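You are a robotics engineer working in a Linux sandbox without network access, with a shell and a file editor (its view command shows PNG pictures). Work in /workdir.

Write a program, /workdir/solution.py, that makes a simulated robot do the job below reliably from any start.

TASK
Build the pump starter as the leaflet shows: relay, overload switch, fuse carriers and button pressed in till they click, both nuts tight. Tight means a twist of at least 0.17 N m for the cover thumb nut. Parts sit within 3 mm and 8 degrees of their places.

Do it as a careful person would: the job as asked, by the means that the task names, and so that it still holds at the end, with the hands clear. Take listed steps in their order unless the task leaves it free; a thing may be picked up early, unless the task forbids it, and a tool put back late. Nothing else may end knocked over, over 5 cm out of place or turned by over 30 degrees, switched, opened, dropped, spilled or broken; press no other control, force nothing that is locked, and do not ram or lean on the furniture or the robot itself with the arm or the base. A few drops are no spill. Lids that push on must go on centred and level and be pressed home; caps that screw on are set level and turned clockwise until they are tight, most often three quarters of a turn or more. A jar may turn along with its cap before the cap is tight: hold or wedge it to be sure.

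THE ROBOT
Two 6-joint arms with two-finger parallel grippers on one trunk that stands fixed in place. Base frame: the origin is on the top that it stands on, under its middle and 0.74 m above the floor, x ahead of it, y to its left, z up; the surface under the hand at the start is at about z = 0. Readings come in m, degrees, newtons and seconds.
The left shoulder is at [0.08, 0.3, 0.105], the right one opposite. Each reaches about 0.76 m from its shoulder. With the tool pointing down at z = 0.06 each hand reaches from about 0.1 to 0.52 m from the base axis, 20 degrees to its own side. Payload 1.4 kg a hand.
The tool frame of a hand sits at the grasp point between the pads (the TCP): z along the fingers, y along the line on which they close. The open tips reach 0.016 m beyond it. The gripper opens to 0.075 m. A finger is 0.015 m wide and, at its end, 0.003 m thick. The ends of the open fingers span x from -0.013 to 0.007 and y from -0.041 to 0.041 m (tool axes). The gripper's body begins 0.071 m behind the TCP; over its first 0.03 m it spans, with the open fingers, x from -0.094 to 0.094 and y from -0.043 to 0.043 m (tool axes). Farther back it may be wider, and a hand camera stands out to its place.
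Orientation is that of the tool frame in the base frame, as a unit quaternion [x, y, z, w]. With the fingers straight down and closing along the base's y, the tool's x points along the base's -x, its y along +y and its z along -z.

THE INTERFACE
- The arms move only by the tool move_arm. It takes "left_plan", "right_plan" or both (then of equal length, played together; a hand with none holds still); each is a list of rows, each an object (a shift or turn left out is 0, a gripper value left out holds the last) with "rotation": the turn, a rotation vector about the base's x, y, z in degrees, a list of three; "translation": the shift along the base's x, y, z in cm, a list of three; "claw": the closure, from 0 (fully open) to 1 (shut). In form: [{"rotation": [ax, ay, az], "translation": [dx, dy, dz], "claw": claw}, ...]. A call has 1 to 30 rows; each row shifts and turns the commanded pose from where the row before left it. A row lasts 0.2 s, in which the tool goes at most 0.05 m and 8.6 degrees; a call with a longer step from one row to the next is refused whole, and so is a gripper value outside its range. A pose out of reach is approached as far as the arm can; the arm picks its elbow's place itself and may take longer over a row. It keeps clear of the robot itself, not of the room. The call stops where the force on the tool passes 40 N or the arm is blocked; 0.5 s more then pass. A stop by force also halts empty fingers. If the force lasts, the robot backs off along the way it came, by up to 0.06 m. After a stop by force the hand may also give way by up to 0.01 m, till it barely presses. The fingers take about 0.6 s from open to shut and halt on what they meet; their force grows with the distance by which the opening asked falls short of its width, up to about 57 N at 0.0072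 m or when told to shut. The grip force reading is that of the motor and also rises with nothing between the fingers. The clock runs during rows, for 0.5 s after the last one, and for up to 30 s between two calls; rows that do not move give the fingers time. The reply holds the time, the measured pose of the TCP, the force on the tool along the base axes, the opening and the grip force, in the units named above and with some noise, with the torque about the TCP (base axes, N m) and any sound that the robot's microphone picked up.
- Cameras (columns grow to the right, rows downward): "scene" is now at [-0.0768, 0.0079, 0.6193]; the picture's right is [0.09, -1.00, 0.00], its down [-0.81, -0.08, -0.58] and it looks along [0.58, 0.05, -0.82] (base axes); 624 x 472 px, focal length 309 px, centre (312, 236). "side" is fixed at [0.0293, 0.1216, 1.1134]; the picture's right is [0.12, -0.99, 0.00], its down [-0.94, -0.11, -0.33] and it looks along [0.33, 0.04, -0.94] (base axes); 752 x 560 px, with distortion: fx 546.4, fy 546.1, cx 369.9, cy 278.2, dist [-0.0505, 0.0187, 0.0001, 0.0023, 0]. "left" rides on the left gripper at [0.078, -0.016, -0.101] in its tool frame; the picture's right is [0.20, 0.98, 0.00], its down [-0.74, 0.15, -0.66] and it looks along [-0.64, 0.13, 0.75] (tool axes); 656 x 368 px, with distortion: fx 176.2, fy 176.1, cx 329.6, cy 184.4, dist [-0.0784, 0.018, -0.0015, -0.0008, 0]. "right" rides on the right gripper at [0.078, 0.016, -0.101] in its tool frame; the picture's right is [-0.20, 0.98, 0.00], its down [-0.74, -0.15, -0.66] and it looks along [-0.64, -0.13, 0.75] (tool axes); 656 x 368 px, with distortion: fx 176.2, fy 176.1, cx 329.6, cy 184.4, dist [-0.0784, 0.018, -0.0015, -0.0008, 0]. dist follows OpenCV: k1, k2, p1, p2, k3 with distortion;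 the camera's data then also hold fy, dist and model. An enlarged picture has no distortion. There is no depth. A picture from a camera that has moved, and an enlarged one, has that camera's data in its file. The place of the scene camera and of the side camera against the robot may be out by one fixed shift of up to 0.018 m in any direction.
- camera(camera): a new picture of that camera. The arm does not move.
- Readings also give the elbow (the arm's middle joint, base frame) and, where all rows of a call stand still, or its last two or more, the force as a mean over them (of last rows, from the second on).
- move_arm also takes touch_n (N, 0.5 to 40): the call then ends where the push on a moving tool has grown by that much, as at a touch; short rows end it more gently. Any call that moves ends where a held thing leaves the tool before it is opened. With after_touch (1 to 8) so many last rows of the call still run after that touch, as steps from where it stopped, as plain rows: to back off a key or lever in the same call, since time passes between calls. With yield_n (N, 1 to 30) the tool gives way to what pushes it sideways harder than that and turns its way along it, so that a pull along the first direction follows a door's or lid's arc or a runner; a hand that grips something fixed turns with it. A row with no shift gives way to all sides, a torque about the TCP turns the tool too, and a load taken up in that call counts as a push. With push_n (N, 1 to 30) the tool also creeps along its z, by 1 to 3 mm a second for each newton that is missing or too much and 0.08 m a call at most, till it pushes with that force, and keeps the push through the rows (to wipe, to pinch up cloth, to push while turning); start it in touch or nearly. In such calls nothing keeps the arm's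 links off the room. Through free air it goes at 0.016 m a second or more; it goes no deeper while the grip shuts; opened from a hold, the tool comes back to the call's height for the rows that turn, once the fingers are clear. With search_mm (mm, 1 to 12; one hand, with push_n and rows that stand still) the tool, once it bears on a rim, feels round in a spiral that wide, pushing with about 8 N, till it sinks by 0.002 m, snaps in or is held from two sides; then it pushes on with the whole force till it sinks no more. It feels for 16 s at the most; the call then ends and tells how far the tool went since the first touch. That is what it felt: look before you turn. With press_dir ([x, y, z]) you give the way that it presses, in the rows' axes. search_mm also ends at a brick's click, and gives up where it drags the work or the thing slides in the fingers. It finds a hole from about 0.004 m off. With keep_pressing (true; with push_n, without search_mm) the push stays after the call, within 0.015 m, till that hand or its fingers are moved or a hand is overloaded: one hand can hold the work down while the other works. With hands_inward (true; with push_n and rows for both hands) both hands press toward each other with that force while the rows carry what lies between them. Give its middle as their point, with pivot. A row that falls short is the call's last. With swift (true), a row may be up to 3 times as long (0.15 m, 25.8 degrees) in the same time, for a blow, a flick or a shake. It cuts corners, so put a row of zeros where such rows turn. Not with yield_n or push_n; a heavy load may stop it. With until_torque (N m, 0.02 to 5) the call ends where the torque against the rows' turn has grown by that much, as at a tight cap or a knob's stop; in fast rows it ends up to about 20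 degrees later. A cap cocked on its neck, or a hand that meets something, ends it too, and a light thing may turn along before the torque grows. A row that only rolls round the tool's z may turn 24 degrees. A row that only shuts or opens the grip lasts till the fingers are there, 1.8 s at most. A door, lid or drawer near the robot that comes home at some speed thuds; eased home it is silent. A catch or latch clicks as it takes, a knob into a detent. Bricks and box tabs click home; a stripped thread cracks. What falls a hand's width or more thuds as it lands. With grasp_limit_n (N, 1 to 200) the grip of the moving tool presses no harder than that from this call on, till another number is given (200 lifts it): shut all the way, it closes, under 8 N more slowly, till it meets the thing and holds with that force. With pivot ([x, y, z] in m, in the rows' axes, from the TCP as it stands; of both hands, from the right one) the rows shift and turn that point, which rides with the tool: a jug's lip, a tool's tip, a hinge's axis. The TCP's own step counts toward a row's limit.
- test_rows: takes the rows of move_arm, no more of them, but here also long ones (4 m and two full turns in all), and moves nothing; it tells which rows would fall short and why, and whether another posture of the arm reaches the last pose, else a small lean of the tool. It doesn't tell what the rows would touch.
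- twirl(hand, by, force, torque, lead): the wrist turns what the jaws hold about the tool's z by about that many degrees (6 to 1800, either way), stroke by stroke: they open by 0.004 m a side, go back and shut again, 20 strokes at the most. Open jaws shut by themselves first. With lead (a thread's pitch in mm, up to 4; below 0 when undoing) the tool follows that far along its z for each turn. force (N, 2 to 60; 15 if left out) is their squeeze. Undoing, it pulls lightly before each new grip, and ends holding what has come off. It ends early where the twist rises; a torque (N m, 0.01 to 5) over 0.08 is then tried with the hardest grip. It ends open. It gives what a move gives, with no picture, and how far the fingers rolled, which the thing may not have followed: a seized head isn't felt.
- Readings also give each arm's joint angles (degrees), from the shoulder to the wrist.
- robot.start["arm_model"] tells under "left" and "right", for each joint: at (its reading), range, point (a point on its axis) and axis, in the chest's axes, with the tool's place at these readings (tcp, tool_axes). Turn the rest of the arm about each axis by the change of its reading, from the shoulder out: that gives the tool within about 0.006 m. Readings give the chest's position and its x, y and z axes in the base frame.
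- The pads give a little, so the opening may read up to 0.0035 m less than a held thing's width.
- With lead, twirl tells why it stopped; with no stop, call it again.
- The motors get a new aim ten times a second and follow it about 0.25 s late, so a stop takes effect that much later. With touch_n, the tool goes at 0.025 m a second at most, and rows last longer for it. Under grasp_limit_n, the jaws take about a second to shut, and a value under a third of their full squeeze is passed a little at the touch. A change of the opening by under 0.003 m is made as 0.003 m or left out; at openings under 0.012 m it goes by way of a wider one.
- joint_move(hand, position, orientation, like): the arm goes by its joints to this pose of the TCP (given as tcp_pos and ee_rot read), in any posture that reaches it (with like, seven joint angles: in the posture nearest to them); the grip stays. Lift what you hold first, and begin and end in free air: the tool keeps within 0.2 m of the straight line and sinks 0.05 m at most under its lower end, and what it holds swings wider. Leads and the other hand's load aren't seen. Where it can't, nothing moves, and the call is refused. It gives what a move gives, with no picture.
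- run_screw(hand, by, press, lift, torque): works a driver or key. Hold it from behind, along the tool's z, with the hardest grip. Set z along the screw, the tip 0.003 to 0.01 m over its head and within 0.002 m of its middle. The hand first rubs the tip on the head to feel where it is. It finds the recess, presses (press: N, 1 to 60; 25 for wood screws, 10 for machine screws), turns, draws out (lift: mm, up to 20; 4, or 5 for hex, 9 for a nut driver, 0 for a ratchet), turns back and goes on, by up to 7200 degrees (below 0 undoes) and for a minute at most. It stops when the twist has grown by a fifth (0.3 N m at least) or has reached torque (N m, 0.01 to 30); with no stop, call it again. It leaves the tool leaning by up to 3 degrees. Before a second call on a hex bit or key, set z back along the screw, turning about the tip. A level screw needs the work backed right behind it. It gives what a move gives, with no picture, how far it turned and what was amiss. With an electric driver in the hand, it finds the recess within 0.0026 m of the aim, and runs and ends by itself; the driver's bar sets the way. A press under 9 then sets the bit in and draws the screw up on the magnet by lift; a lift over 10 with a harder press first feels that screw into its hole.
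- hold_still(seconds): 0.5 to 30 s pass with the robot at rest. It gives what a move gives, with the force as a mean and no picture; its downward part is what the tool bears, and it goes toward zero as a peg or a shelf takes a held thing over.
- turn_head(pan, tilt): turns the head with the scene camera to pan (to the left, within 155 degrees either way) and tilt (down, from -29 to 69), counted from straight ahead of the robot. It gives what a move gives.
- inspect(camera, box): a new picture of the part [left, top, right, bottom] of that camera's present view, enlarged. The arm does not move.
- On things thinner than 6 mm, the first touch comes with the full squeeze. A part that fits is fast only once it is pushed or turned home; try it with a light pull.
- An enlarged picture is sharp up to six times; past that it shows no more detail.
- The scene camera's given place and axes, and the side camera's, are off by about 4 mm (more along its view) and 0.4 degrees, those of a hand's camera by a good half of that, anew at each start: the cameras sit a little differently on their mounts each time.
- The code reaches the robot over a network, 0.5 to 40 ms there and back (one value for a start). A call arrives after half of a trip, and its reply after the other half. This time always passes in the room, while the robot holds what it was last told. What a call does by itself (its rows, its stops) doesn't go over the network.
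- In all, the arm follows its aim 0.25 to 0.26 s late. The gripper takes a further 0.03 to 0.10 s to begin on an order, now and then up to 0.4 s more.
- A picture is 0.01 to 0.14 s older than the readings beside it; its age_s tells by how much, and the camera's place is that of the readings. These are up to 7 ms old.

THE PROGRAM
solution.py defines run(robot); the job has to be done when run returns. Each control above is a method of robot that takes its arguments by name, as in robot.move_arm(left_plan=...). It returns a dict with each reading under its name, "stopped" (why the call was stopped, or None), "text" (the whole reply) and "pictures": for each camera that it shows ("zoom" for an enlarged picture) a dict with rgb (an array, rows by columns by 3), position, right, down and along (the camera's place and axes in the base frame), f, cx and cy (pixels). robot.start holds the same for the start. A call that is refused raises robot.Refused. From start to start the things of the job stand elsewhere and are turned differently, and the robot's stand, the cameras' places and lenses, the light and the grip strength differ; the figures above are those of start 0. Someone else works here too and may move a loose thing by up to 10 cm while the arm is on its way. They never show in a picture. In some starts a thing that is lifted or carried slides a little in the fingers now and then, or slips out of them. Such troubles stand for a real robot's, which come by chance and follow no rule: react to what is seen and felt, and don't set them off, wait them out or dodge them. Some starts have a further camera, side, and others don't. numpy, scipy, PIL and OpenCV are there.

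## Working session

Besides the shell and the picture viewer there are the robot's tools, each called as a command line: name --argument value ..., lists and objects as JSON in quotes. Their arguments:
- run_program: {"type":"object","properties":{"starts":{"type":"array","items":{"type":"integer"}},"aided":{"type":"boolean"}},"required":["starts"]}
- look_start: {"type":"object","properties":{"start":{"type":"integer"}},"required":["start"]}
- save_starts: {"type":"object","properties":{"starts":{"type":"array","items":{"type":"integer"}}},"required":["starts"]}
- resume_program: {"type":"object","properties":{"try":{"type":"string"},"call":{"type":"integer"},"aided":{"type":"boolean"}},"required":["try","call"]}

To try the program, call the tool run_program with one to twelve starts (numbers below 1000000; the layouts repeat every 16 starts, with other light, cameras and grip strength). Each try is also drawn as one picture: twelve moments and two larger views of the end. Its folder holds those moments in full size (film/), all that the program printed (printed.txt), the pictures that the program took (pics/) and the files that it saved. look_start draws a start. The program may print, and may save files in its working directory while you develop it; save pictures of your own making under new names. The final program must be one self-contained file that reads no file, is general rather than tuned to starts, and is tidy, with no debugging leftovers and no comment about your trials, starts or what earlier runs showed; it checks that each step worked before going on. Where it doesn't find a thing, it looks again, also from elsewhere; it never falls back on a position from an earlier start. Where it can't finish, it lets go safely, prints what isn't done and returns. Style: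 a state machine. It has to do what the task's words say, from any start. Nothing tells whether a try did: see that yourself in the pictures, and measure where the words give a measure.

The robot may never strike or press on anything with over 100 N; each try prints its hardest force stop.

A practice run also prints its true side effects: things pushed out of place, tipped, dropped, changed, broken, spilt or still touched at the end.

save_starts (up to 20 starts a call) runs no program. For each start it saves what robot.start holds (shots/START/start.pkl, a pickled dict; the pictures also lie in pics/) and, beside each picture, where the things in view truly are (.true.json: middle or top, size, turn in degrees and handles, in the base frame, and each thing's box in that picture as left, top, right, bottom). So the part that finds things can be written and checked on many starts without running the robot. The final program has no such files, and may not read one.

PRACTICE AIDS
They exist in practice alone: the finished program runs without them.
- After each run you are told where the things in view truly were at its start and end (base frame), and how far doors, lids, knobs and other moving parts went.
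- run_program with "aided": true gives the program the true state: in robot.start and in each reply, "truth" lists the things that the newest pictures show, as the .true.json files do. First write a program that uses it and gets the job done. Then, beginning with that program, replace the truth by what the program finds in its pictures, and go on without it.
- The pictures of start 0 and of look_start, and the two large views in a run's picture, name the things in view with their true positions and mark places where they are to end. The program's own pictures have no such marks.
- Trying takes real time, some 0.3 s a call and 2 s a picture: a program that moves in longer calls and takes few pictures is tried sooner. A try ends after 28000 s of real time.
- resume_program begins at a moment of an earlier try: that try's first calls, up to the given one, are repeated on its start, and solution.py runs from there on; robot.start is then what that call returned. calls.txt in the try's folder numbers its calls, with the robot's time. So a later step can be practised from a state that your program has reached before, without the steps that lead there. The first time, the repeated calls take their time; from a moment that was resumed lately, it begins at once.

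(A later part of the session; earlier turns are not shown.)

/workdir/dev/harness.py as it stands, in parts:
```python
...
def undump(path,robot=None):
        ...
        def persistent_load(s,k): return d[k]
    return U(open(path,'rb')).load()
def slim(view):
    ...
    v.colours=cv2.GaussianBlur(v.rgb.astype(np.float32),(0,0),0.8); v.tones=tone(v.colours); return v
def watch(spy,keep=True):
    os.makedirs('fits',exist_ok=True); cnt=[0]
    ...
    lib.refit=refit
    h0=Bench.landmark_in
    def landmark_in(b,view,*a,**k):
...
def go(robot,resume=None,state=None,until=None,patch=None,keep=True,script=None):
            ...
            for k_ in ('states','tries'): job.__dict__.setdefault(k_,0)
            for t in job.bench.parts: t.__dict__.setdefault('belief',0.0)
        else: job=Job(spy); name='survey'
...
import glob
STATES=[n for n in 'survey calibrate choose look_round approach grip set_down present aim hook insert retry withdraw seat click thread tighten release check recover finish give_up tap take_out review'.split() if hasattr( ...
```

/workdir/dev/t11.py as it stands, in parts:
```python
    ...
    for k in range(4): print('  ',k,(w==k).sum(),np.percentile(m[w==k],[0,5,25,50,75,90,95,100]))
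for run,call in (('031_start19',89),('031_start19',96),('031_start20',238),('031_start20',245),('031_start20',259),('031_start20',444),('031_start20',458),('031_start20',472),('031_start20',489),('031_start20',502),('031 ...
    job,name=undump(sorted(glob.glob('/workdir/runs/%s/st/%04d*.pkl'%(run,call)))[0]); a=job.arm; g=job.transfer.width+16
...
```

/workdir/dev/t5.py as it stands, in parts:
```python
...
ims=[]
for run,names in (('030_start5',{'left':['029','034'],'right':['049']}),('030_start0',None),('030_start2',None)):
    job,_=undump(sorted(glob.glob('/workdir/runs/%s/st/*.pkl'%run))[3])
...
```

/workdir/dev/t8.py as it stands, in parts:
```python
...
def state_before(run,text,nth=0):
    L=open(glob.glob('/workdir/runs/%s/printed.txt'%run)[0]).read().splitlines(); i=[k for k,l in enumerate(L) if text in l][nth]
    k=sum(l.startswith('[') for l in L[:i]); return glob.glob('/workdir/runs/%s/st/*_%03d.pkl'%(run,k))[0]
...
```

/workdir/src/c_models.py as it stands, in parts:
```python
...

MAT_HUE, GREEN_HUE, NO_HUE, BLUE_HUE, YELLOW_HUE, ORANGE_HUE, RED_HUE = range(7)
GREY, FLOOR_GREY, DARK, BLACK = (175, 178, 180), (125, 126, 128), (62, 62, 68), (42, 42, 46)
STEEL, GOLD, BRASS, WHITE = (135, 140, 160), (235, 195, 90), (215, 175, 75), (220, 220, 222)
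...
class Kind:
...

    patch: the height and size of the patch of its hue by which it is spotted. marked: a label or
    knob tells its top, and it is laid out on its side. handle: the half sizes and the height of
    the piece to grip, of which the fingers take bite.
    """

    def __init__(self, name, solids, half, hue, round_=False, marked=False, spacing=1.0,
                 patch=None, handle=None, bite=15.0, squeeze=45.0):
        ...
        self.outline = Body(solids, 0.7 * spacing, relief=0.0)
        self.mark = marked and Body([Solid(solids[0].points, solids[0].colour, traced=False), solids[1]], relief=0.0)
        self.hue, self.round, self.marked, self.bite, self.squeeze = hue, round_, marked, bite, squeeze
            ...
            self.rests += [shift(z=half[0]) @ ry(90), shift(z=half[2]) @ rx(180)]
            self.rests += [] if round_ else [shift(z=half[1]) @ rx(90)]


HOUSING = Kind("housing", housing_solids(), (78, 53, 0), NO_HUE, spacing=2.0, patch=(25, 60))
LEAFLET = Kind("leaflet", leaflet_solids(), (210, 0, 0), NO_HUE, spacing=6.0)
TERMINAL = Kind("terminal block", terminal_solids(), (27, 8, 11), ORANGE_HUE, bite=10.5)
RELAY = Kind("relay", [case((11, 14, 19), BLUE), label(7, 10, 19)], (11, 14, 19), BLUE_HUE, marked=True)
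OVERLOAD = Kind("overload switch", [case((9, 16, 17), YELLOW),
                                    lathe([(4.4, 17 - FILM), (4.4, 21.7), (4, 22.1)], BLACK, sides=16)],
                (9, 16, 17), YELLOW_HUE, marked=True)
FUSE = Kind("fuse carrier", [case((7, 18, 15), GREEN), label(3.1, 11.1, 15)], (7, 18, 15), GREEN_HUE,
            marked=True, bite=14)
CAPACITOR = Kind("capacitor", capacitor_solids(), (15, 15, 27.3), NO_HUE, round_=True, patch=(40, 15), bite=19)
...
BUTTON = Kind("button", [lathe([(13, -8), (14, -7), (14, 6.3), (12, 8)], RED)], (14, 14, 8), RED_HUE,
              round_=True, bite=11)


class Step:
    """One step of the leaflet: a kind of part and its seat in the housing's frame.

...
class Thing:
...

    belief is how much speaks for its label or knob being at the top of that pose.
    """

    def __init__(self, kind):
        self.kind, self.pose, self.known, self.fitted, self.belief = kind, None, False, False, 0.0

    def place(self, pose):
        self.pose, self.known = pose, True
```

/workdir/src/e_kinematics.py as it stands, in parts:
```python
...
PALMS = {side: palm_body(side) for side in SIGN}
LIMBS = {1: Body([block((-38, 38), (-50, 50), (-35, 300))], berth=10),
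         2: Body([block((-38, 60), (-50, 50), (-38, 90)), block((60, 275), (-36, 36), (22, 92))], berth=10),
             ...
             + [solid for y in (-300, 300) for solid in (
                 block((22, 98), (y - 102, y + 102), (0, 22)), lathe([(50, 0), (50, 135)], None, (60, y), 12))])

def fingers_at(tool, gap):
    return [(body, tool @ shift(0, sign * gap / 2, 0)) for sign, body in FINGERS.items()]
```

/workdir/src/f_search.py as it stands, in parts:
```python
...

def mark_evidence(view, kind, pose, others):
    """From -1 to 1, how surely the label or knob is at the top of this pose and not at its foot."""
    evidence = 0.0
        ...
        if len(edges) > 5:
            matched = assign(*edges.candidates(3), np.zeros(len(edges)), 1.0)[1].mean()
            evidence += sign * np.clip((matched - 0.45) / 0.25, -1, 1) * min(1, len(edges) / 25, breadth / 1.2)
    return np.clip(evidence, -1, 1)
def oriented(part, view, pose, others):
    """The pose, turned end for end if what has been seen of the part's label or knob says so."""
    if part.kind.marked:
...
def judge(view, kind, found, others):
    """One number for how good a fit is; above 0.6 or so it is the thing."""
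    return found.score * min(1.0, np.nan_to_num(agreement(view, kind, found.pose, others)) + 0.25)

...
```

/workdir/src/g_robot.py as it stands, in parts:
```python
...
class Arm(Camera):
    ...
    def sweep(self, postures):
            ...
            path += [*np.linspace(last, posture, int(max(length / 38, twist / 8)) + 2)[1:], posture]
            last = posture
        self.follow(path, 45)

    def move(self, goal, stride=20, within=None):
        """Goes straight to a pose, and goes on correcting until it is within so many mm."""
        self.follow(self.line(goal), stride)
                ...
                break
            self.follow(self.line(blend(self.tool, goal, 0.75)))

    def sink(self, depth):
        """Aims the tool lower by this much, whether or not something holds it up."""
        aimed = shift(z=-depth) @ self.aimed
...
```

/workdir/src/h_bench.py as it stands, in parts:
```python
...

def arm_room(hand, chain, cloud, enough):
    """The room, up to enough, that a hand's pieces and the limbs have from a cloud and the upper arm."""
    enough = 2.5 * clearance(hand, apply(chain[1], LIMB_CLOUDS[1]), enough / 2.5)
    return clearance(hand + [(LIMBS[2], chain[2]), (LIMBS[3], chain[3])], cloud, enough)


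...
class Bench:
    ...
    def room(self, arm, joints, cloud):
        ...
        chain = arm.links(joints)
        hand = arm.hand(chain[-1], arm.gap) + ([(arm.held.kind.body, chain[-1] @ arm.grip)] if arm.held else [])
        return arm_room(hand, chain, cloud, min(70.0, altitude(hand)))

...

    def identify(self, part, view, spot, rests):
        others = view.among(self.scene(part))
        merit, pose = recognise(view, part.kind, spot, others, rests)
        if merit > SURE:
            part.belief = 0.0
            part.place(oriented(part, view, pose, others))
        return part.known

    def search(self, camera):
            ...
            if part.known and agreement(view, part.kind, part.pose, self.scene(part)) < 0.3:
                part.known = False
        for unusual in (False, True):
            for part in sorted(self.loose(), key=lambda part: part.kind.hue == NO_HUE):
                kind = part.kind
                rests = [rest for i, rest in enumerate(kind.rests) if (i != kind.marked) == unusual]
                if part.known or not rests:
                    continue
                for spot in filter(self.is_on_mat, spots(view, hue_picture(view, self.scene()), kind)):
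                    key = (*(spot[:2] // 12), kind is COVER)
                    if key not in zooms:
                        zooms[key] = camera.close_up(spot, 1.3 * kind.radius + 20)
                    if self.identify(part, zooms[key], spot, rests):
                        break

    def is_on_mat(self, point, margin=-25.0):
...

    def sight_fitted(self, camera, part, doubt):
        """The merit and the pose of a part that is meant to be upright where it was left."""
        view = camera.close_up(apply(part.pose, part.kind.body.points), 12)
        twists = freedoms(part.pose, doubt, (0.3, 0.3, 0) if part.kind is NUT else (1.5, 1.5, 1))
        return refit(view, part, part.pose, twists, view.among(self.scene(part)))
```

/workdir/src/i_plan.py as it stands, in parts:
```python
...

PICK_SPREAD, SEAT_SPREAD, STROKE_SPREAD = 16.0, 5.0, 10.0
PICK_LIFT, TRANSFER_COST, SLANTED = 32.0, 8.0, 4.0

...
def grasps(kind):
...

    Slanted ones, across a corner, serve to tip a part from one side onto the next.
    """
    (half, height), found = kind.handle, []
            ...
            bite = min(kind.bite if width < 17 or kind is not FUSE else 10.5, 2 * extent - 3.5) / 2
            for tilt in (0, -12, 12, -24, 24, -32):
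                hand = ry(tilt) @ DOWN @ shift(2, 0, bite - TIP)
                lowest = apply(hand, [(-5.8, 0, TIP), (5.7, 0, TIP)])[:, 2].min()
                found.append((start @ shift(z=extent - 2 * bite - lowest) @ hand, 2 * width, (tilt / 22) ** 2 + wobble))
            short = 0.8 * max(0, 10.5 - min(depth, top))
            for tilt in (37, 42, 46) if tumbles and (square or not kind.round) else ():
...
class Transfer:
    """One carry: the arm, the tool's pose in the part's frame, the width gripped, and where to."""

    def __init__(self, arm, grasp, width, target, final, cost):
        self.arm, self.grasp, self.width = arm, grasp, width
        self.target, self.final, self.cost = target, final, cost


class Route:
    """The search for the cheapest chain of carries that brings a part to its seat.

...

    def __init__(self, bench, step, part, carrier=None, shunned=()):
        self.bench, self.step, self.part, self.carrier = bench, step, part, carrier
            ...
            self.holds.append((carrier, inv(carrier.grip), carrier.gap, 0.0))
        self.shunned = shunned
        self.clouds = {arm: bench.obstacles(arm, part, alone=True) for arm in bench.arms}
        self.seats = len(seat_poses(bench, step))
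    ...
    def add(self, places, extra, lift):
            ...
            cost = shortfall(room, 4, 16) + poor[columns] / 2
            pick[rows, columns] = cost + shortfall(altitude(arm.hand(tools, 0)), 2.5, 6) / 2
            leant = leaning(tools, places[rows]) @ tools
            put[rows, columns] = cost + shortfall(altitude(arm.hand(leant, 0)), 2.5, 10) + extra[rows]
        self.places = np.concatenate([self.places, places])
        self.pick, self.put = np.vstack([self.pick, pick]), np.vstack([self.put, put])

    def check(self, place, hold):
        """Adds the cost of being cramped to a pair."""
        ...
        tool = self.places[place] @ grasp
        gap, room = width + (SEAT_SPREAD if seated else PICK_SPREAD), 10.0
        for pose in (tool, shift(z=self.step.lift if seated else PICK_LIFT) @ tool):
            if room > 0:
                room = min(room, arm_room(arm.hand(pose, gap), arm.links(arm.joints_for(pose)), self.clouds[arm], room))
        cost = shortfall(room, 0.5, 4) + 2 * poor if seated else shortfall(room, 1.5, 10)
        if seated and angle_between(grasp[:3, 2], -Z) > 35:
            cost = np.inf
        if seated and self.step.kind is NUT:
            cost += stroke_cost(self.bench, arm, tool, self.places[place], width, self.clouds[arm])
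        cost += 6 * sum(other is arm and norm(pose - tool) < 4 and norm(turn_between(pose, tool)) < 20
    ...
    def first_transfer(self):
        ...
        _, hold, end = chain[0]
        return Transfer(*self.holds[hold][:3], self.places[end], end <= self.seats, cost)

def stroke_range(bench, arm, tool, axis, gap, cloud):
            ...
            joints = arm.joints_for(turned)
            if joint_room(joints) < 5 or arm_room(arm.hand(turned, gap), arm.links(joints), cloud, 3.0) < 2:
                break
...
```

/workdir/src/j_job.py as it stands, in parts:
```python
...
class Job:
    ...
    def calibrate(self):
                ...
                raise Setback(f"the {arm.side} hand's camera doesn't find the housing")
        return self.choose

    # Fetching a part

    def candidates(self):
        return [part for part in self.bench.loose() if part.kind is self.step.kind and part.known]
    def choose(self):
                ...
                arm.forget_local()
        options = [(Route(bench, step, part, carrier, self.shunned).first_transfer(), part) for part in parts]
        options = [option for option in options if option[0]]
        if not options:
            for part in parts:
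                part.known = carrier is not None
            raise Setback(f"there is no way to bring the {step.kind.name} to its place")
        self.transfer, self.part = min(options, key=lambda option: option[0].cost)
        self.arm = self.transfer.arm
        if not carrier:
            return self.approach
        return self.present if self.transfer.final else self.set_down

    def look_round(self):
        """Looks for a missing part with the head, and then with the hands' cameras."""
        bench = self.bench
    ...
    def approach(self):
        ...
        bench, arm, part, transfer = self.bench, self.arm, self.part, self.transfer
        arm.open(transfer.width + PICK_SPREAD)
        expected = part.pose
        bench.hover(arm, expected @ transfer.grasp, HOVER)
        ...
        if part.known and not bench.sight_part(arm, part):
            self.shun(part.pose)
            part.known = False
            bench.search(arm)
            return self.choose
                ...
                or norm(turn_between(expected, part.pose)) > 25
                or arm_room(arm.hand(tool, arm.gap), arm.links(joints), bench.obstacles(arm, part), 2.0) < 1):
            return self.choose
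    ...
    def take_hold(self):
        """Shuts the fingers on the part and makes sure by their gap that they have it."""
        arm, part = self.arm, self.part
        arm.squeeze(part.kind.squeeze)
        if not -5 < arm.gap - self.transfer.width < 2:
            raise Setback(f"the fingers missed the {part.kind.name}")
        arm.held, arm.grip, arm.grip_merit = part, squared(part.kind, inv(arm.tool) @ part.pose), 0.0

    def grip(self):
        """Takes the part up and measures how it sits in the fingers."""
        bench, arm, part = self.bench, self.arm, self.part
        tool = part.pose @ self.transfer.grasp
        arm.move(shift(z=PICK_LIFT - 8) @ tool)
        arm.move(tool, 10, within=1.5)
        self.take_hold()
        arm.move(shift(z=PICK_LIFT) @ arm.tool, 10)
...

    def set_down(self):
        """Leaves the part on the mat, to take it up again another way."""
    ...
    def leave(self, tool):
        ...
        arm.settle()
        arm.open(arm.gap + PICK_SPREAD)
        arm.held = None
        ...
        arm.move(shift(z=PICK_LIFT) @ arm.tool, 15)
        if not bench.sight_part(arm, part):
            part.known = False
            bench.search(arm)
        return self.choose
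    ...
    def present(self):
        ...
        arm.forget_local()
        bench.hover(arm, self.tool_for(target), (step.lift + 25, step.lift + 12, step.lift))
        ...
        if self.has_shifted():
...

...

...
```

```bash
cd /workdir/dev && export OMP_NUM_THREADS=1 OPENBLAS_NUM_THREADS=1 && cat > t13.py <<'P'
from harness import *
ims=[]; S=[]
for run in ('030_start2','031_start17','031_start20','031_start22'):
    L=open('/workdir/runs/%s/printed.txt'%run).read().splitlines()
    for i,l in enumerate(L):
        if re.search('(PRESENT|AIM) thumb',l):
            t=[re.search(r'fit (\S+)',x) for x in L[i+1:i+5]]; t=[x.group(1) for x in t if x]
            for tag in t[:2]:
                if ('lid' in tag)!=('PRESENT' in l): continue
                d=undump('/workdir/runs/%s/fits/%s.pkl'%(run,tag)); v=d['view']; H=[p for k,p in d['things'] if k is HOUSING][0]
                if 'lid' in tag: H=d['pose']@inv(d['start'])@H
                side,tool,gap,held,grip=[a for a in d['arms'] if a[3] is NUT][0]
                s=min(STUDS,key=lambda s:norm(apply(H,(s,0,0))[:2]-tool[:2,3])); c=apply(H,(s,0,88)); u=v.project(c); sc=v.focal[0]/v.depth(c)
                k=7/sc; M=np.array([[k,0,90-k*u[0]],[0,k,90-k*u[1]]]); im=cv2.warpAffine(np.ascontiguousarray(v.rgb[...,::-1]),M,(180,180),flags=cv2.INTER_CUBIC)
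                for z in (80.3,STUD_TOP):
                    w=M@np.r_[v.project(apply(H,(s,0,z))),1]; cv2.drawMarker(im,tuple(int(x) for x in w),(255,0,255),cv2.MARKER_CROSS,8,1)
                cv2.putText(im,run[9:]+' '+tag[:4]+' %.1f'%sc,(2,175),0,.4,(0,0,255)); ims.append(im)
sheet(ims,6)
P
python t13.py
```

```text
(no output)
```

View /tmp/a.png

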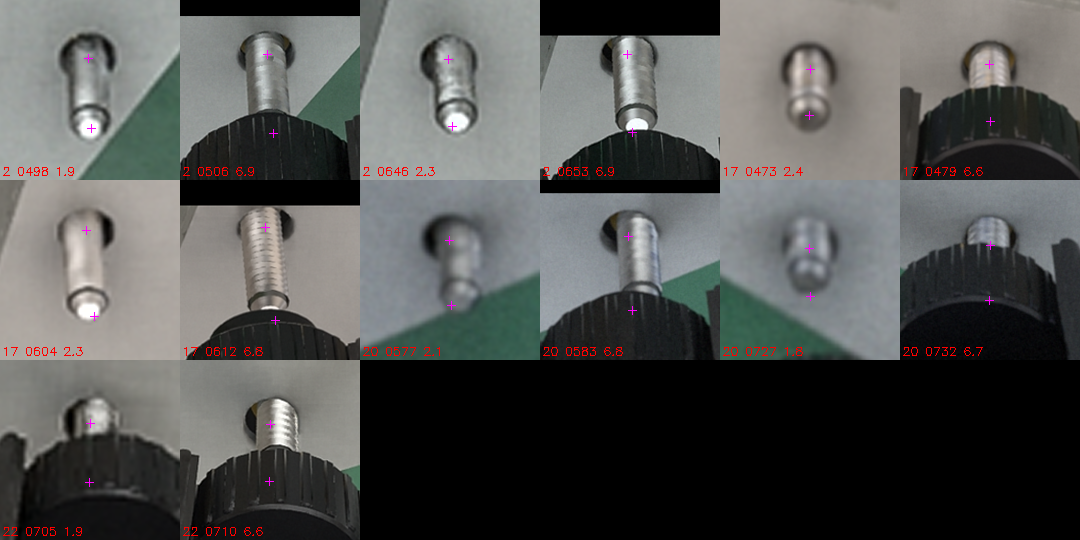

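```bash
cd /workdir/dev && export OMP_NUM_THREADS=1 OPENBLAS_NUM_THREADS=1 && cat > e1.py <<'P'
from ed import ed
ed('c_',
'''    patch: the height and size of the patch of its hue by which it is spotted. marked: a label or
    knob tells its top, and it is laid out on its side. handle: the half sizes and the height of
    the piece to grip, of which the fingers take bite.''',
'''    patch: the height and size of the patch of its hue by which it is spotted. marked: a label, a
    knob or screws tell its top. lying: it is laid out on its side. handle: the half sizes and the
    height of the piece to grip, of which the fingers take bite.''',
'marked=False, spacing=1.0,','marked=False, lying=False, spacing=1.0,',
'traced=False), solids[1]], relief=0.0)','traced=False), *solids[1:]], relief=0.0)',
'''            self.rests += [] if round_ else [shift(z=half[1]) @ rx(90)]
''','''            self.rests += [] if round_ else [shift(z=half[1]) @ rx(90)]
        self.laid_out = self.rests[lying]
''',
'ORANGE_HUE, bite=10.5)','ORANGE_HUE, marked=True, bite=10.5)',
'BLUE_HUE, marked=True)','BLUE_HUE,\n             marked=True, lying=True)',
'YELLOW_HUE, marked=True)','YELLOW_HUE, marked=True, lying=True)',
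'marked=True, bite=14)','marked=True, lying=True, bite=14)',
'''round_=True, bite=11)

''','''round_=True, bite=11)
NUT_IN_SHADOW = Body(nut_solids()[:2], 0.7, relief=0.0)
STUD = Body([lathe([(2.9, -8.4), (2.9, 5.8), (1.5, 8.4)], (85, 85, 85))], 0.4, relief=0.0)  # about its nut's seat

''',
'''    belief is how much speaks for its label or knob being at the top of that pose.
''','''    belief is how much speaks for its mark being at the top of that pose. tumbled says that it
    may have fallen onto another side since.
''',
'''False, False, 0.0

    def place(self, pose):
        self.pose, self.known = pose, True''','''False, False, 0.0
        self.tumbled = False

    def place(self, pose):
        self.pose, self.known, self.tumbled = pose, True, False

    def lose(self, tumbled=False):
        self.known, self.fitted, self.tumbled = False, False, self.tumbled or tumbled''')
ed('e_',
'LIMBS = {1: Body([block((-38, 38), (-50, 50), (-35, 300))], berth=10),','LIMBS = {1: Body([block((-38, 38), (-50, 50), (-35, 300))], berth=7),',
'None, (60, y), 12))])','None, (60, y), 12))],\n             berth=13)',
'''for sign, body in FINGERS.items()]
''','''for sign, body in FINGERS.items()]


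OPEN_HANDS = {side: np.vstack([apply(pose, body.cloud(12))
                               for body, pose in [*fingers_at(np.eye(4), OPEN_GAP), (palm, np.eye(4))]])
              for side, palm in PALMS.items()}


def own_room(side, joints, enough):
    """The room, up to enough, that the open hand has from the stand and from its own upper arm."""
    chain = links(side, joints)
    return clearance([(STAND, np.eye(4)), (LIMBS[1], chain[1])], apply(chain[-1], OPEN_HANDS[side]), enough)
''')
ed('f_',
'''def mark_evidence(view, kind, pose, others):
    """From -1 to 1, how surely the label or knob is''','''def matched(edges):
    """The share of edges that the picture has just where they are expected."""
    return assign(*edges.candidates(3), np.zeros(len(edges)), 1.0)[1].mean() if len(edges) else 0.0


def mark_evidence(view, kind, pose, others):
    """From -1 to 1, how surely the mark is''',
'''            matched = assign(*edges.candidates(3), np.zeros(len(edges)), 1.0)[1].mean()
            evidence += sign * np.clip((matched - 0.45)''','''            evidence += sign * np.clip((matched(edges) - 0.45)''',
"of the part's label or knob says so","of the part's mark says so",
'''    return found.score * min(1.0,''','''    score = found.score
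    if kind is NUT and score:
        score = (score + matched(Edges(view, NUT_IN_SHADOW, found.pose, others))) / 2
    return score * min(1.0,''')
ed('g_',
'''            last = posture
        self.follow(path, 45)
''','''            last = posture
        self.follow(path, 45)
        if np.abs(self.joints - last).max() > 8:
            raise Setback(f"the {self.side} arm doesn't get to where it was sent")
''',
'''            self.follow(self.line(blend(self.tool, goal, 0.75)))
''','''            self.follow(self.line(blend(self.tool, goal, 0.75)))
        if within and norm(goal[:3, 3] - self.tool[:3, 3]) > within + 4:
            raise Setback(f"the {self.side} hand doesn't get to where it was sent")
''')
ed('h_',
'''def arm_room(hand, chain, cloud, enough):
    """The room, up to enough, that a hand's pieces and the limbs have from a cloud and the upper arm."""
    enough = 2.5 * clearance(hand, apply(chain[1], LIMB_CLOUDS[1]), enough / 2.5)
    return clearance(hand + [(LIMBS[2], chain[2]), (LIMBS[3], chain[3])], cloud, enough)
''','''def arm_room(arm, joints, gap, cloud, enough):
    """The room, up to enough, that an arm has in a posture: from a cloud, and from the robot itself."""
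    if not np.isfinite(joints).all():
        return -np.inf
    chain = arm.links(joints)
    pieces = arm.hand(chain[-1], gap) + [(LIMBS[2], chain[2]), (LIMBS[3], chain[3])]
    return clearance(pieces, cloud, 1.5 * own_room(arm.side, joints, enough / 1.5))
''',
'''        hand = arm.hand(chain[-1], arm.gap) + ([(arm.held.kind.body, chain[-1] @ arm.grip)] if arm.held else [])
        return arm_room(hand, chain, cloud, min(70.0, altitude(hand)))''',
'''        load = [(arm.held.kind.body, chain[-1] @ arm.grip)] if arm.held else []
        room = min(70.0, altitude(arm.hand(chain[-1], arm.gap) + load))
        room = clearance(load, np.vstack([cloud, apply(chain[1], LIMB_CLOUDS[1])]), room) if load else room
        return arm_room(arm, joints, arm.gap, cloud, room)''',
'''    def identify(self, part, view, spot, rests):
        others = view.among(self.scene(part))
        merit, pose = recognise(view, part.kind, spot, others, rests)
        if merit > SURE:
            part.belief = 0.0
            part.place(oriented(part, view, pose, others))
''','''    def identify(self, part, view, spot):
        """Tells whether the part is at a spot. To lie otherwise than before, it must fit clearly better so."""
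        kind, others = part.kind, view.among(self.scene(part))
        usual = kind.laid_out if part.pose is None else settled(kind, shift(*-part.pose[:3, 3]) @ part.pose)
        merit, pose = recognise(view, kind, spot, others, [usual])
        belief = 0.6 * (abs(usual[2, 2]) > 0.9)
        if part.tumbled:
            other = recognise(view, kind, spot, others, [rest for rest in kind.rests if norm(rest[2] - usual[2]) > 0.5])
            if other[0] > max(merit, SURE) + 0.08:
                merit, pose = other
            belief = 0.0
        if merit > SURE:
            part.belief = belief
            part.place(oriented(part, view, pose, others))
''',
'''                part.known = False
        for unusual in (False, True):
            for part in sorted(self.loose(), key=lambda part: part.kind.hue == NO_HUE):
                kind = part.kind
                rests = [rest for i, rest in enumerate(kind.rests) if (i != kind.marked) == unusual]
                if part.known or not rests:
                    continue
                for spot in filter(self.is_on_mat, spots(view, hue_picture(view, self.scene()), kind)):
                    key = (*(spot[:2] // 12), kind is COVER)
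                    if key not in zooms:
                        zooms[key] = camera.close_up(spot, 1.3 * kind.radius + 20)
                    if self.identify(part, zooms[key], spot, rests):
                        break
''','''                part.lose()
        missing = [part for part in self.loose() if not part.known]
        for part in sorted(missing, key=lambda part: (part.tumbled, part.kind.hue == NO_HUE)):
            for spot in filter(self.is_on_mat, spots(view, hue_picture(view, self.scene()), part.kind)):
                key = (*(spot[:2] // 12), part.kind is COVER)
                if key not in zooms:
                    zooms[key] = camera.close_up(spot, 1.3 * part.kind.radius + 20)
                if self.identify(part, zooms[key], spot):
                    break
''',
'''    def sight_fitted(self, camera, part, doubt):''','''    def sight_stud(self, arm, seat, doubt):
        """A nut's seat, set right by where its stud is seen: the cover has some play on the studs."""
        view = arm.close_up(apply(seat, STUD.points), 8)
        scale, others = view.focal[0] / view.depth(seat[:3, 3]), view.among(self.scene())
        others = [piece for piece in others if piece[0] is not HOUSING.body]
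        reaches = [int(scale * size) + 3 for size in (2 * doubt, doubt / 2, 0)]
        found = fit([view], STUD, seat, freedoms(seat, (doubt, doubt, 0)), others, reaches)
        return found.pose if found.score > 0.45 else seat

    def sight_fitted(self, camera, part, doubt):''',
'(0.3, 0.3, 0) if part.kind is NUT','(2.5, 2.5, 0) if part.kind is NUT')
ed('i_',
'PICK_SPREAD, SEAT_SPREAD, STROKE_SPREAD = 16.0, 5.0, 10.0','PICK_SPREAD, NARROW_SPREAD, SEAT_SPREAD, STROKE_SPREAD = 16.0, 9.0, 5.0, 10.0',
'PICK_LIFT, TRANSFER_COST, SLANTED = 32.0, 8.0, 4.0','PICK_LIFT, TRANSFER_COST, SLANTED, SHALLOW = 32.0, 8.0, 4.0, 4.5',
'''    Slanted ones, across a corner, serve to tip a part from one side onto the next.
''','''    Slanted ones, across a corner, serve to tip a part from one side onto the next. Shallow ones
    serve where something low is right beside it.
''',
'''            for tilt in (0, -12, 12, -24, 24, -32):
                hand = ry(tilt) @ DOWN @ shift(2, 0, bite - TIP)
                lowest = apply(hand, [(-5.8, 0, TIP), (5.7, 0, TIP)])[:, 2].min()
                found.append((start @ shift(z=extent - 2 * bite - lowest) @ hand, 2 * width, (tilt / 22) ** 2 + wobble))
''','''            takes = [(tilt, bite, (tilt / 22) ** 2) for tilt in (0, -12, 12, -24, 24, -32)]
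            for tilt, bite, poor in takes + [(tilt, 3.3, SHALLOW) for tilt in (0, -18, 18) if tumbles and extent < 12]:
                hand = ry(tilt) @ DOWN @ shift(2, 0, bite - TIP)
                lowest = apply(hand, [(-5.8, 0, TIP), (5.7, 0, TIP)])[:, 2].min()
                found.append((start @ shift(z=extent - 2 * bite - lowest) @ hand, 2 * width, poor + wobble))
''',
'''    """One carry: the arm, the tool's pose in the part's frame, the width gripped, and where to."""

    def __init__(self, arm, grasp, width, target, final, cost):
        self.arm, self.grasp, self.width = arm, grasp, width
        self.target, self.final, self.cost = target, final, cost
''','''    """One carry: the arm, the tool's pose in the part's frame, the width gripped, and where to.

    spread is how much wider than that the fingers open, slack how much less room than usual will do.
    """

    def __init__(self, arm, grasp, width, target, final, cost, spread, slack):
        self.arm, self.grasp, self.width = arm, grasp, width
        self.target, self.final, self.cost, self.spread, self.slack = target, final, cost, spread, slack
''',
'carrier=None, shunned=()):','carrier=None, shunned=(), slack=0.0):',
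'        self.shunned = shunned\n','        self.shunned, self.slack, self.narrow = shunned, slack, set()\n',
'''            pick[rows, columns] = cost + shortfall(altitude(arm.hand(tools, 0)), 2.5, 6) / 2
            leant = leaning(tools, places[rows]) @ tools
            put[rows, columns] = cost + shortfall(altitude(arm.hand(leant, 0)), 2.5, 10) + extra[rows]
''','''            least = np.where(bool(self.carrier) & (columns == len(self.holds) - 1), -2.0, 2.5)
            pick[rows, columns] = cost + shortfall(altitude(arm.hand(tools, 0)), 2.5, 6) / 2
            leant = leaning(tools, places[rows]) @ tools
            put[rows, columns] = cost + shortfall(altitude(arm.hand(leant, 0)), least, 10) + extra[rows]
''',
'''    def check(self, place, hold):''','''    def room(self, arm, tool, gap, lift):
        """The room that the arm has with the tool at a pose, and lifted from it."""
        room = 10.0
        for pose in (tool, shift(z=lift) @ tool):
            if room > -self.slack:
                room = arm_room(arm, arm.joints_for(pose), gap, self.clouds[arm], room)
        return room + self.slack

    def check(self, place, hold):''',
'''        gap, room = width + (SEAT_SPREAD if seated else PICK_SPREAD), 10.0
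        for pose in (tool, shift(z=self.step.lift if seated else PICK_LIFT) @ tool):
            if room > 0:
                room = min(room, arm_room(arm.hand(pose, gap), arm.links(arm.joints_for(pose)), self.clouds[arm], room))
        cost = shortfall(room, 0.5, 4) + 2 * poor if seated else shortfall(room, 1.5, 10)
        if seated and angle_between(grasp[:3, 2], -Z) > 35:
            cost = np.inf
        if seated and self.step.kind is NUT:
''','''        if not seated:
            cost = shortfall(self.room(arm, tool, width + PICK_SPREAD, PICK_LIFT), 1.5, 10)
        elif angle_between(grasp[:3, 2], -Z) < 35:
            cost = shortfall(self.room(arm, tool, width + SEAT_SPREAD, self.step.lift), 0.5, 4) + 2 * poor
        else:
            cost = np.inf
        if place == 0 and cost > 6:
            self.narrow.add(hold)
            cost = 4 + shortfall(self.room(arm, tool, width + NARROW_SPREAD, PICK_LIFT), 1.5, 6)
        if seated and self.step.kind is NUT and cost < np.inf:
''',
'''        return Transfer(*self.holds[hold][:3], self.places[end], end <= self.seats, cost)''',
'''        spread = NARROW_SPREAD if hold in self.narrow else PICK_SPREAD
        return Transfer(*self.holds[hold][:3], self.places[end], end <= self.seats, cost, spread, self.slack)''',
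'arm_room(arm.hand(turned, gap), arm.links(joints), cloud, 3.0) < 2','arm_room(arm, joints, gap, cloud, 3.0) < 2')
ed('j_',
'''        options = [(Route(bench, step, part, carrier, self.shunned).first_transfer(), part) for part in parts]
        options = [option for option in options if option[0]]
        if not options:
            for part in parts:
                part.known = carrier is not None
            raise Setback(f"there is no way to bring the {step.kind.name} to its place")
        self.transfer, self.part = min(options, key=lambda option: option[0].cost)
        self.arm = self.transfer.arm
        if not carrier:
            return self.approach
        return self.present if self.transfer.final else self.set_down
''','''        for slack in (0.0, 2.0, 4.0):
            options = [(Route(bench, step, part, carrier, self.shunned, slack).first_transfer(), part) for part in parts]
            options = [option for option in options if option[0]]
            if options:
                self.transfer, self.part = min(options, key=lambda option: option[0].cost)
                self.arm = self.transfer.arm
                return self.approach if not carrier else self.present if self.transfer.final else self.set_down
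        if carrier:
            return self.put_back
        for part in parts:
            part.lose()
        raise Setback(f"there is no way to bring the {step.kind.name} to its place")
''',
'''        """Looks for a missing part with the head, and then with the hands' cameras."""''',
'''        """Looks for a missing part with the head and the hands' cameras; next time, also for one that has tumbled."""''',
'''                    return self.choose
        raise Setback(f"no {self''','''                    return self.choose
        for part in bench.loose():
            if part.kind is self.step.kind:
                part.lose(tumbled=True)
        raise Setback(f"no {self''',
'arm.open(transfer.width + PICK_SPREAD)\n        expected','arm.open(transfer.width + transfer.spread)\n        expected',
'''            self.shun(part.pose)
            part.known = False
''','''            self.shun(part.pose)
            part.lose()
''',
'arm_room(arm.hand(tool, arm.gap), arm.links(joints), bench.obstacles(arm, part), 2.0) < 1)','arm_room(arm, joints, arm.gap, bench.obstacles(arm, part), 2.0) < 1 - transfer.slack)',
'''    def set_down(self):''','''    def put_back(self):
        """Leaves the part where it was taken up."""
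        tool = self.part.pose @ inv(self.arm.grip)
        self.shunned.append((self.arm, tool))
        self.bench.rise(self.arm)
        self.bench.hover(self.arm, tool, HOVER)
        return self.leave(tool)

    def set_down(self):''',
'arm.open(arm.gap + PICK_SPREAD)','arm.open(arm.gap + self.transfer.spread)',
'''        if not bench.sight_part(arm, part):
            part.known = False
''','''        if not bench.sight_part(arm, part):
            part.lose(tumbled=True)
''',
'''        bench.hover(arm, self.tool_for(target), (step.lift + 25, step.lift + 12, step.lift))
        bench.sight_landmark(arm, learn=True)
        if self.has_shifted():
            return self.choose
''','''        bench.hover(arm, self.tool_for(target), (step.lift + 25, step.lift + 12, step.lift))
        bench.sight_landmark(arm, learn=True)
        if self.has_shifted():
            return self.choose
        if step.kind is NUT:
            arm.move(shift(*12 * arm.tool[:2, 0]) @ self.tool_for(target, step.lift + 4))
            target = self.transfer.target = bench.sight_stud(arm, target, 1.8)
''',
'''        arm = self.arm
        self.bench.sight_landmark(arm)
        if self.has_shifted():''','''        arm = self.arm
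        if self.step.kind is NUT:
            self.transfer.target = self.bench.sight_stud(arm, self.transfer.target, 0.5)
        else:
            self.bench.sight_landmark(arm)
        if self.has_shifted():''',
'''        arm, part = self.arm, self.part
        if norm((arm.tool - arm.aimed)[:3, 3]) > 2.5:
            arm.ease_off(-1)
''','''        """Lets go of the part in its seat, upright and with no strain on the arm."""
        arm, part = self.arm, self.part
        if norm((arm.tool - arm.aimed)[:3, 3]) > 2.5:
            arm.ease_off(-1)
        if angle_between((arm.tool @ arm.grip)[:3, 2], Z) > 2.5:
            arm.move(self.tool_for(self.goal), 2)
''',
'''        if merit > SURE and (pose[2, 3] - part.pose[2, 3] > 2.5 or angle_between(pose[:3, 2], Z) > 6):
''','''        high = pose[2, 3] - part.pose[2, 3] > 2.5
        if merit > SURE and part.kind is not NUT and (high or angle_between(pose[:3, 2], Z) > 7):
''',
'''            arm.clicked = False
            return getattr(self, self.step.finish)
        print''','''            arm.clicked &= not high
            return getattr(self, self.step.finish)
        print''',
'''        """Lets the nut drop level onto the start of the thread."""
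        arm, part = self.arm, self.part
        arm.move(shift(z=NUT_START - self.height()) @ arm.tool, 2)
        self.upright = aligned(arm.tool @ arm.grip, (arm.tool @ arm.grip)[:3, 2], Z)
        self.upright[2, 3] = self.transfer.target[2, 3] + NUT_START
        arm.open(self.transfer.width + STROKE_SPREAD)
        arm.held, part.fitted = None, True
        part.place(self.upright)
''','''        """Lowers the nut to the start of the thread, and lets it settle there by itself."""
        arm, part = self.arm, self.part
        arm.move(shift(z=NUT_START - self.height()) @ arm.tool, 2)
        if self.height() > NUT_START + 2.5:
            arm.sink(6)
        if self.height() > NUT_START + 2.5:
            return self.retry
        arm.open(self.transfer.width + STROKE_SPREAD)
        arm.held, part.fitted = None, True
        part.place(shift(z=NUT_START) @ self.transfer.target)
        self.descent = 0.0
''',
'''            merit, pose = bench.sight_fitted(arm, part, (2, 2, 2))
            if merit > SURE:
                part.place(shift(*(pose - part.pose)[:3, 3]) @ part.pose)
        height = part.pose[2, 3] - transfer.target[2, 3]
        if self.stops >= 2 and height < 2.5:
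''','''            merit, pose = bench.sight_fitted(arm, part, (1, 1, 1.5))
            if merit > SURE:
                part.place(shift(*(pose - part.pose)[:3, 3]) @ part.pose)
        height = min(part.pose[2, 3] - transfer.target[2, 3], NUT_START - self.descent)
        if self.stops >= 2 and height < 2.0:
''',
'''        arm.squeeze(part.kind.squeeze)
        rows = arm.rows(self.arc(-onward, 4.0 if self.strokes < 2 or height > NUT_START - 0.5 else 0.0), 20, 4.1 if height < 1 or self.stops else 8.3)
        stopped = arm.send(rows, until_torque=NUT_TORQUE)["stopped"]
        turned = back - turn_between(part.pose @ transfer.grasp, arm.tool)[2]
        part.place(shift(z=-NUT_PITCH * turned / 360) @ part.pose)
''','''        arm.squeeze(part.kind.squeeze)
        if arm.gap < transfer.width - 5:
            self.strokes = None
            part.lose(tumbled=True)
            raise Setback("the thumb nut isn't on its stud")
        starting = self.strokes < 2 or part.pose[2, 3] - transfer.target[2, 3] > NUT_START + 0.5
        rows = arm.rows(self.arc(-onward, 4.0 * starting), 20, 4.1 if height < 1 or self.stops else 8.3)
        stopped = "torque" in (arm.send(rows, until_torque=NUT_TORQUE)["stopped"] or "")
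        descent = NUT_PITCH * (back - turn_between(part.pose @ transfer.grasp, arm.tool)[2]) / 360
        part.place(shift(z=-descent) @ part.pose)
        self.descent += descent
''',
'''            arm.held.known, arm.held = False, None
''','''            arm.held.lose(tumbled=True)
            arm.held = None
''',
'''        if arm and arm.held:
            self.bench.rise(arm)
            tool = self.part.pose @ inv(arm.grip)
            self.bench.hover(arm, tool, HOVER)
            self.leave(tool)
''','''        if arm and arm.held:
            self.put_back()
''')
P
python e1.py && sed -i "s/ tap take_out review/ put_back tap take_out review/" harness.py && python - <<'P'
import re
s=open('/workdir/dev/harness.py').read()
s=s.replace("t.__dict__.setdefault('belief',0.0)","t.__dict__.setdefault('belief',0.0)")
s=s.replace("""    return U(open(path,'rb')).load()""","""    o=U(open(path,'rb')).load()
    if isinstance(o,tuple):
        for t in o[0].bench.parts: t.__dict__.setdefault('tumbled',False)
        if o[0].transfer: o[0].transfer.__dict__.setdefault('spread',16.); o[0].transfer.__dict__.setdefault('slack',0.)
    return o""")
s=s.replace("""    h0=Bench.landmark_in""","""    s0=Bench.sight_stud
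    def sight_stud(b,arm,seat,doubt):
        f0=lib.fit; got=[]
        def fit(views,body,pose,twists,others,*a): f=f0(views,body,pose,twists,others,*a); got.append((views[0],f,others)); return f
        lib.fit=fit
        try: r=s0(b,arm,seat,doubt)
        finally: lib.fit=f0
        v,f,o=got[0]; note('stud',v,STUDK,seat,f.pose,f.score,o,f.count); return r
    Bench.sight_stud=sight_stud
    h0=Bench.landmark_in""")
s=s.replace("def watch(","class STUDK: outline=STUD\ndef watch(")
open('/workdir/dev/harness.py','w').write(s)
P
cat > t14.py <<'P'
from harness import *
ims=[]
for run in ('030_start2','031_start17','031_start20','031_start22'):
    L=open('/workdir/runs/%s/printed.txt'%run).read().splitlines()
    for i,l in enumerate(L):
        if re.search('(PRESENT|AIM) thumb',l):
            t=[re.search(r'fit (\S+)',x) for x in L[i+1:i+5]]; t=[x.group(1) for x in t if x]
            for tag in t[:2]:
                if ('lid' in tag)!=('PRESENT' in l): continue
                d=undump('/workdir/runs/%s/fits/%s.pkl'%(run,tag)); v=d['view']; H=[p for k,p in d['things'] if k is HOUSING][0]; C=[p for k,p in d['things'] if k is COVER][0]
                if 'lid' in tag: H=d['pose']@inv(d['start'])@H; C=d['pose']
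                side,tool,gap,held,grip=[a for a in d['arms'] if a[3] is NUT][0]
                s=min(STUDS,key=lambda s:norm(apply(H,(s,0,0))[:2]-tool[:2,3])); c=apply(H,(s,0,88)); u=v.project(c); sc=v.focal[0]/v.depth(c)
                k=6.5/sc; M=np.array([[k,0,90-k*u[0]],[0,k,90-k*u[1]]]); v.rgb=cv2.warpAffine(np.ascontiguousarray(v.rgb),M,(180,180),flags=cv2.INTER_CUBIC,borderMode=cv2.BORDER_REPLICATE)
                v.focal=v.focal*k; v.centre=v.centre*k+M[:,2]; v.size=np.array([180,180]); fat(v)
                seat=H@shift(s,0,88.3); o=[(COVER.body,C),(NUT.body,tool@grip)]+d['others']; doubt=1.8
                f=fit([v],STUD,seat,freedoms(seat,(doubt,doubt,0)),o,[int(6.5*z)+3 for z in (2*doubt,doubt/2,0)])
                im=draw(v,[(STUD,f.pose)],o)
                cv2.putText(im,run[9:]+' %.2f %d %s'%(f.score,f.count,(f.pose-seat)[:2,3].round(1)),(2,175),0,.4,(0,0,255)); ims.append(im)
sheet(ims,6)
P
python t14.py
```

```text
(no output)
```

View /tmp/a.png

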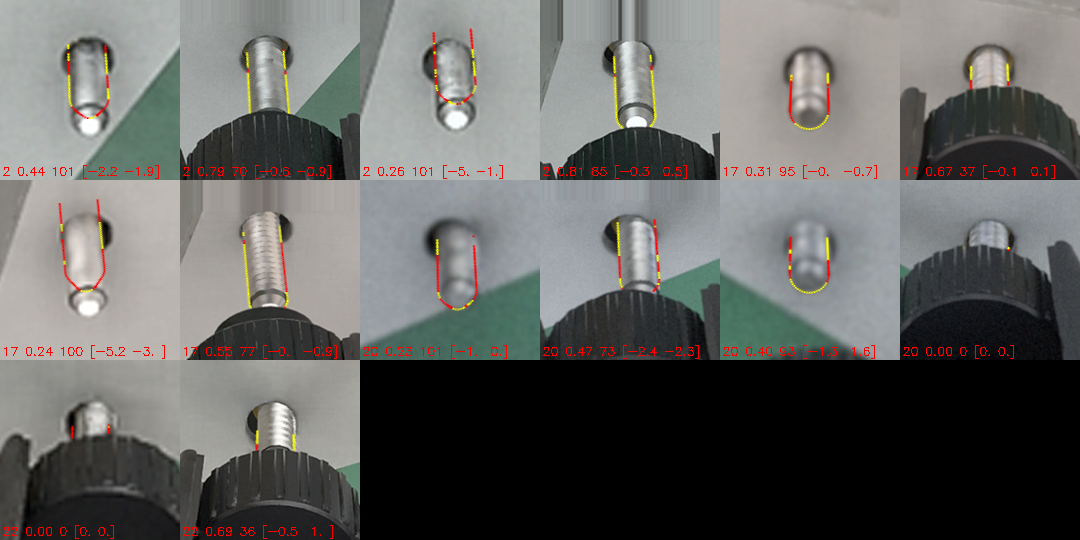

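```bash
cd /workdir/dev && export OMP_NUM_THREADS=1 OPENBLAS_NUM_THREADS=1 && cat > t15.py <<'P'
from harness import *
ims=[]
F=[glob.glob('/workdir/runs/030_start2/fits/0653*thumb.pkl')[0],glob.glob('/workdir/runs/031_start17/fits/0612*thumb.pkl')[0]]+sorted(glob.glob('/workdir/runs/031_start20/fits/0[56]*thumb.pkl'))
F=F[:2]+[f for f in F[2:] if int(f.split('/')[-1][:4]) in (591,599,697,700)]
for f in F:
    d=undump(f); v=d['view']; H=[p for k,p in d['things'] if k is HOUSING][0]
    s=min(STUDS,key=lambda s:norm(apply(H,(s,0,0))[:2]-d['start'][:2,3])); c=apply(H,(s,0,90)); u=v.project(c); sc=v.focal[0]/v.depth(c)
    k=13/sc; M=np.array([[k,0,85-k*u[0]],[0,k,140-k*u[1]]]); im=cv2.warpAffine(np.ascontiguousarray(v.rgb[...,::-1]),M,(170,280),flags=cv2.INTER_CUBIC)
    print(angle_between(v.pose[:3,3]-c,Z)); ims.append(im)
sheet(ims,6)
P
python t15.py
```

```text
42.04719738826077
52.73792799874643
43.38267568022704
41.64819742551623
44.166454518944136
```

View /tmp/a.png

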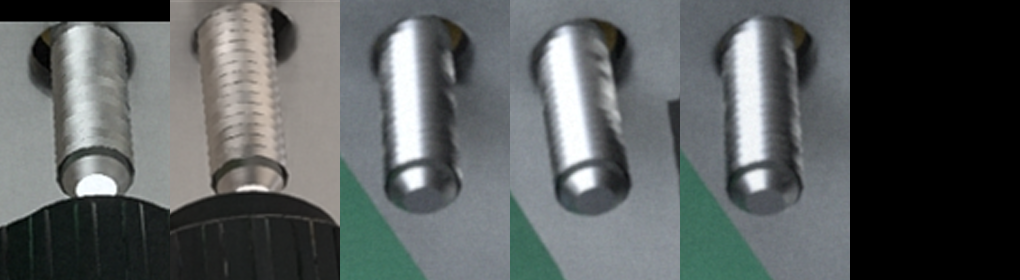

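```bash
cd /workdir/dev && export OMP_NUM_THREADS=1 OPENBLAS_NUM_THREADS=1 && python - <<'P'
from ed import ed
ed('c_','''STUD = Body([lathe([(2.9, -8.4), (2.9, 5.8), (1.5, 8.4)], (85, 85, 85))], 0.4, relief=0.0)  # about its nut's seat
''','''STUD = Body([lathe([(2.95, -8.4), (2.95, 6.8)], (115, 115, 115)), lathe([(2.95, 6.8), (2.45, 7.3)], BLACK),
             lathe([(2.45, 7.3), (1.5, 8.4)], (115, 115, 115))], 0.4, relief=0.0)  # about its nut's seat
''')
P
cat > t15.py <<'P'
from harness import *
ims=[]
F=[glob.glob('/workdir/runs/%s*thumb.pkl'%x)[0] for x in ('030_start2/fits/0653','031_start17/fits/0612','030_start2/fits/0506','031_start20/fits/0583','031_start20/fits/0591','031_start20/fits/0599','031_start20/fits/0700')]
F+=[glob.glob('/workdir/runs/%s*lid.pkl'%x)[0] for x in ('030_start2/fits/0498','030_start2/fits/0646','031_start17/fits/0473','031_start17/fits/0604','031_start20/fits/0727')]
rng=np.random.default_rng(0)
for f in F:
    d=undump(f); v=d['view']; H=[p for k,p in d['things'] if k is HOUSING][0]; C=[p for k,p in d['things'] if k is COVER][0]
    if 'lid' in f: H=d['pose']@inv(d['start'])@H; C=d['pose']
    side,tool,gap,held,grip=min(d['arms'],key=lambda a:norm(a[1][:3,3]-v.pose[:3,3]))
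    s=min(STUDS,key=lambda s:norm(apply(H,(s,0,0))[:2]-tool[:2,3])); c=apply(H,(s,0,90)); u=v.project(c); sc=v.focal[0]/v.depth(c)
    k=6.5/sc; M=np.array([[k,0,90-k*u[0]],[0,k,90-k*u[1]]]); v.rgb=cv2.warpAffine(np.ascontiguousarray(v.rgb),M,(180,180),flags=cv2.INTER_CUBIC,borderMode=cv2.BORDER_REPLICATE)
    v.focal=v.focal*k; v.centre=v.centre*k+M[:,2]; v.size=np.array([180,180]); fat(v)
    seat0=H@shift(s,0,88.3); o=[(COVER.body,C)]+([(NUT.body,tool@grip)] if held else [])+d['others']; doubt=1.8; R=[]
    for n in range(6):
        seat=shift(*rng.normal(size=2)*1.2*(n>0))@seat0
        px=slide(v,STUD,seat,int(6.5*2*doubt),o)[0]; p=seat.copy(); p[:3,3]=v.on_level([v.project(seat[:3,3])+px],seat[2,3])[0]
        g=fit([v],STUD,p,freedoms(seat,(1,1,0)),o,(5,3)); R.append(g)
    print(f[14:45],' '.join('%.2f%s'%(g.score,(g.pose-seat0)[:2,3].round(1)) for g in R))
    ims.append(draw(v,[(STUD,R[0].pose)],o))
sheet(ims,6)
P
python t15.py
```

```text
030_start2/fits/0653_2_thumb.pk 0.87[-1.3  0.2] 0.87[-1.3  0.2] 0.87[-1.3  0.2] 0.87[-1.3  0.2] 0.87[-1.3  0.2] 0.87[-1.3  0.2]
031_start17/fits/0612_6_thumb.p 0.77[-1.5 -1.5] 0.77[-1.5 -1.5] 0.77[-1.5 -1.5] 0.77[-1.5 -1.5] 0.77[-1.5 -1.5] 0.77[-1.5 -1.5]
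030_start2/fits/0506_7_thumb.pk 0.88[ 0.  -0.4] 0.88[ 0.  -0.4] 0.88[ 0.  -0.4] 0.88[ 0.  -0.4] 0.88[ 0.  -0.4] 0.87[ 0.  -0.4]
031_start20/fits/0583_3_thumb.p 0.70[-1.6 -0.5] 0.36[3.7 2.9] 0.57[-0.9  1.4] 0.37[3.7 2.8] 0.69[-1.6 -0.5] 0.10[ 0.8 -3.9]
031_start20/fits/0591_7_thumb.p 0.67[0.3 0.3] 0.67[0.3 0.3] 0.67[0.3 0.3] 0.67[0.3 0.3] 0.67[0.3 0.3] 0.67[0.3 0.3]
031_start20/fits/0599_9_thumb.p 0.68[0.2 0.7] 0.68[0.2 0.7] 0.68[0.2 0.7] 0.68[0.2 0.7] 0.68[0.2 0.7] 0.68[0.2 0.7]
031_start20/fits/0700_1_thumb.p 0.71[0.2 0.6] 0.71[0.2 0.6] 0.71[0.2 0.6] 0.71[0.2 0.6] 0.71[0.2 0.6] 0.71[0.2 0.6]
030_start2/fits/0498_2_lid.pkl 0.64[ 0.1 -0.2] 0.64[ 0.1 -0.2] 0.64[ 0.1 -0.2] 0.64[ 0.1 -0.2] 0.64[ 0.1 -0.2] 0.64[ 0.1 -0.2]
030_start2/fits/0646_7_lid.pkl 0.66[-0.9  0.3] 0.66[-0.9  0.3] 0.66[-0.9  0.3] 0.66[-0.9  0.3] 0.66[-0.9  0.3] 0.66[-0.9  0.3]
031_start17/fits/0473_7_lid.pkl 0.31[-0.2 -0.2] 0.31[-0.2 -0.2] 0.32[-0.2 -0.2] 0.31[-0.2 -0.2] 0.15[0.  1.5] 0.15[0.  1.5]
031_start17/fits/0604_2_lid.pkl 0.58[-0.7 -1.1] 0.58[-0.7 -1.1] 0.58[-0.7 -1.1] 0.58[-0.7 -1.1] 0.58[-0.7 -1.1] 0.58[-0.7 -1.1]
031_start20/fits/0727_1_lid.pkl 0.24[-1.6  1.9] 0.15[-2.2  4.9] 0.15[-2.2  4.8] 0.24[-1.6  1.9] 0.24[-1.6  1.9] 0.24[-1.6  1.9]
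```

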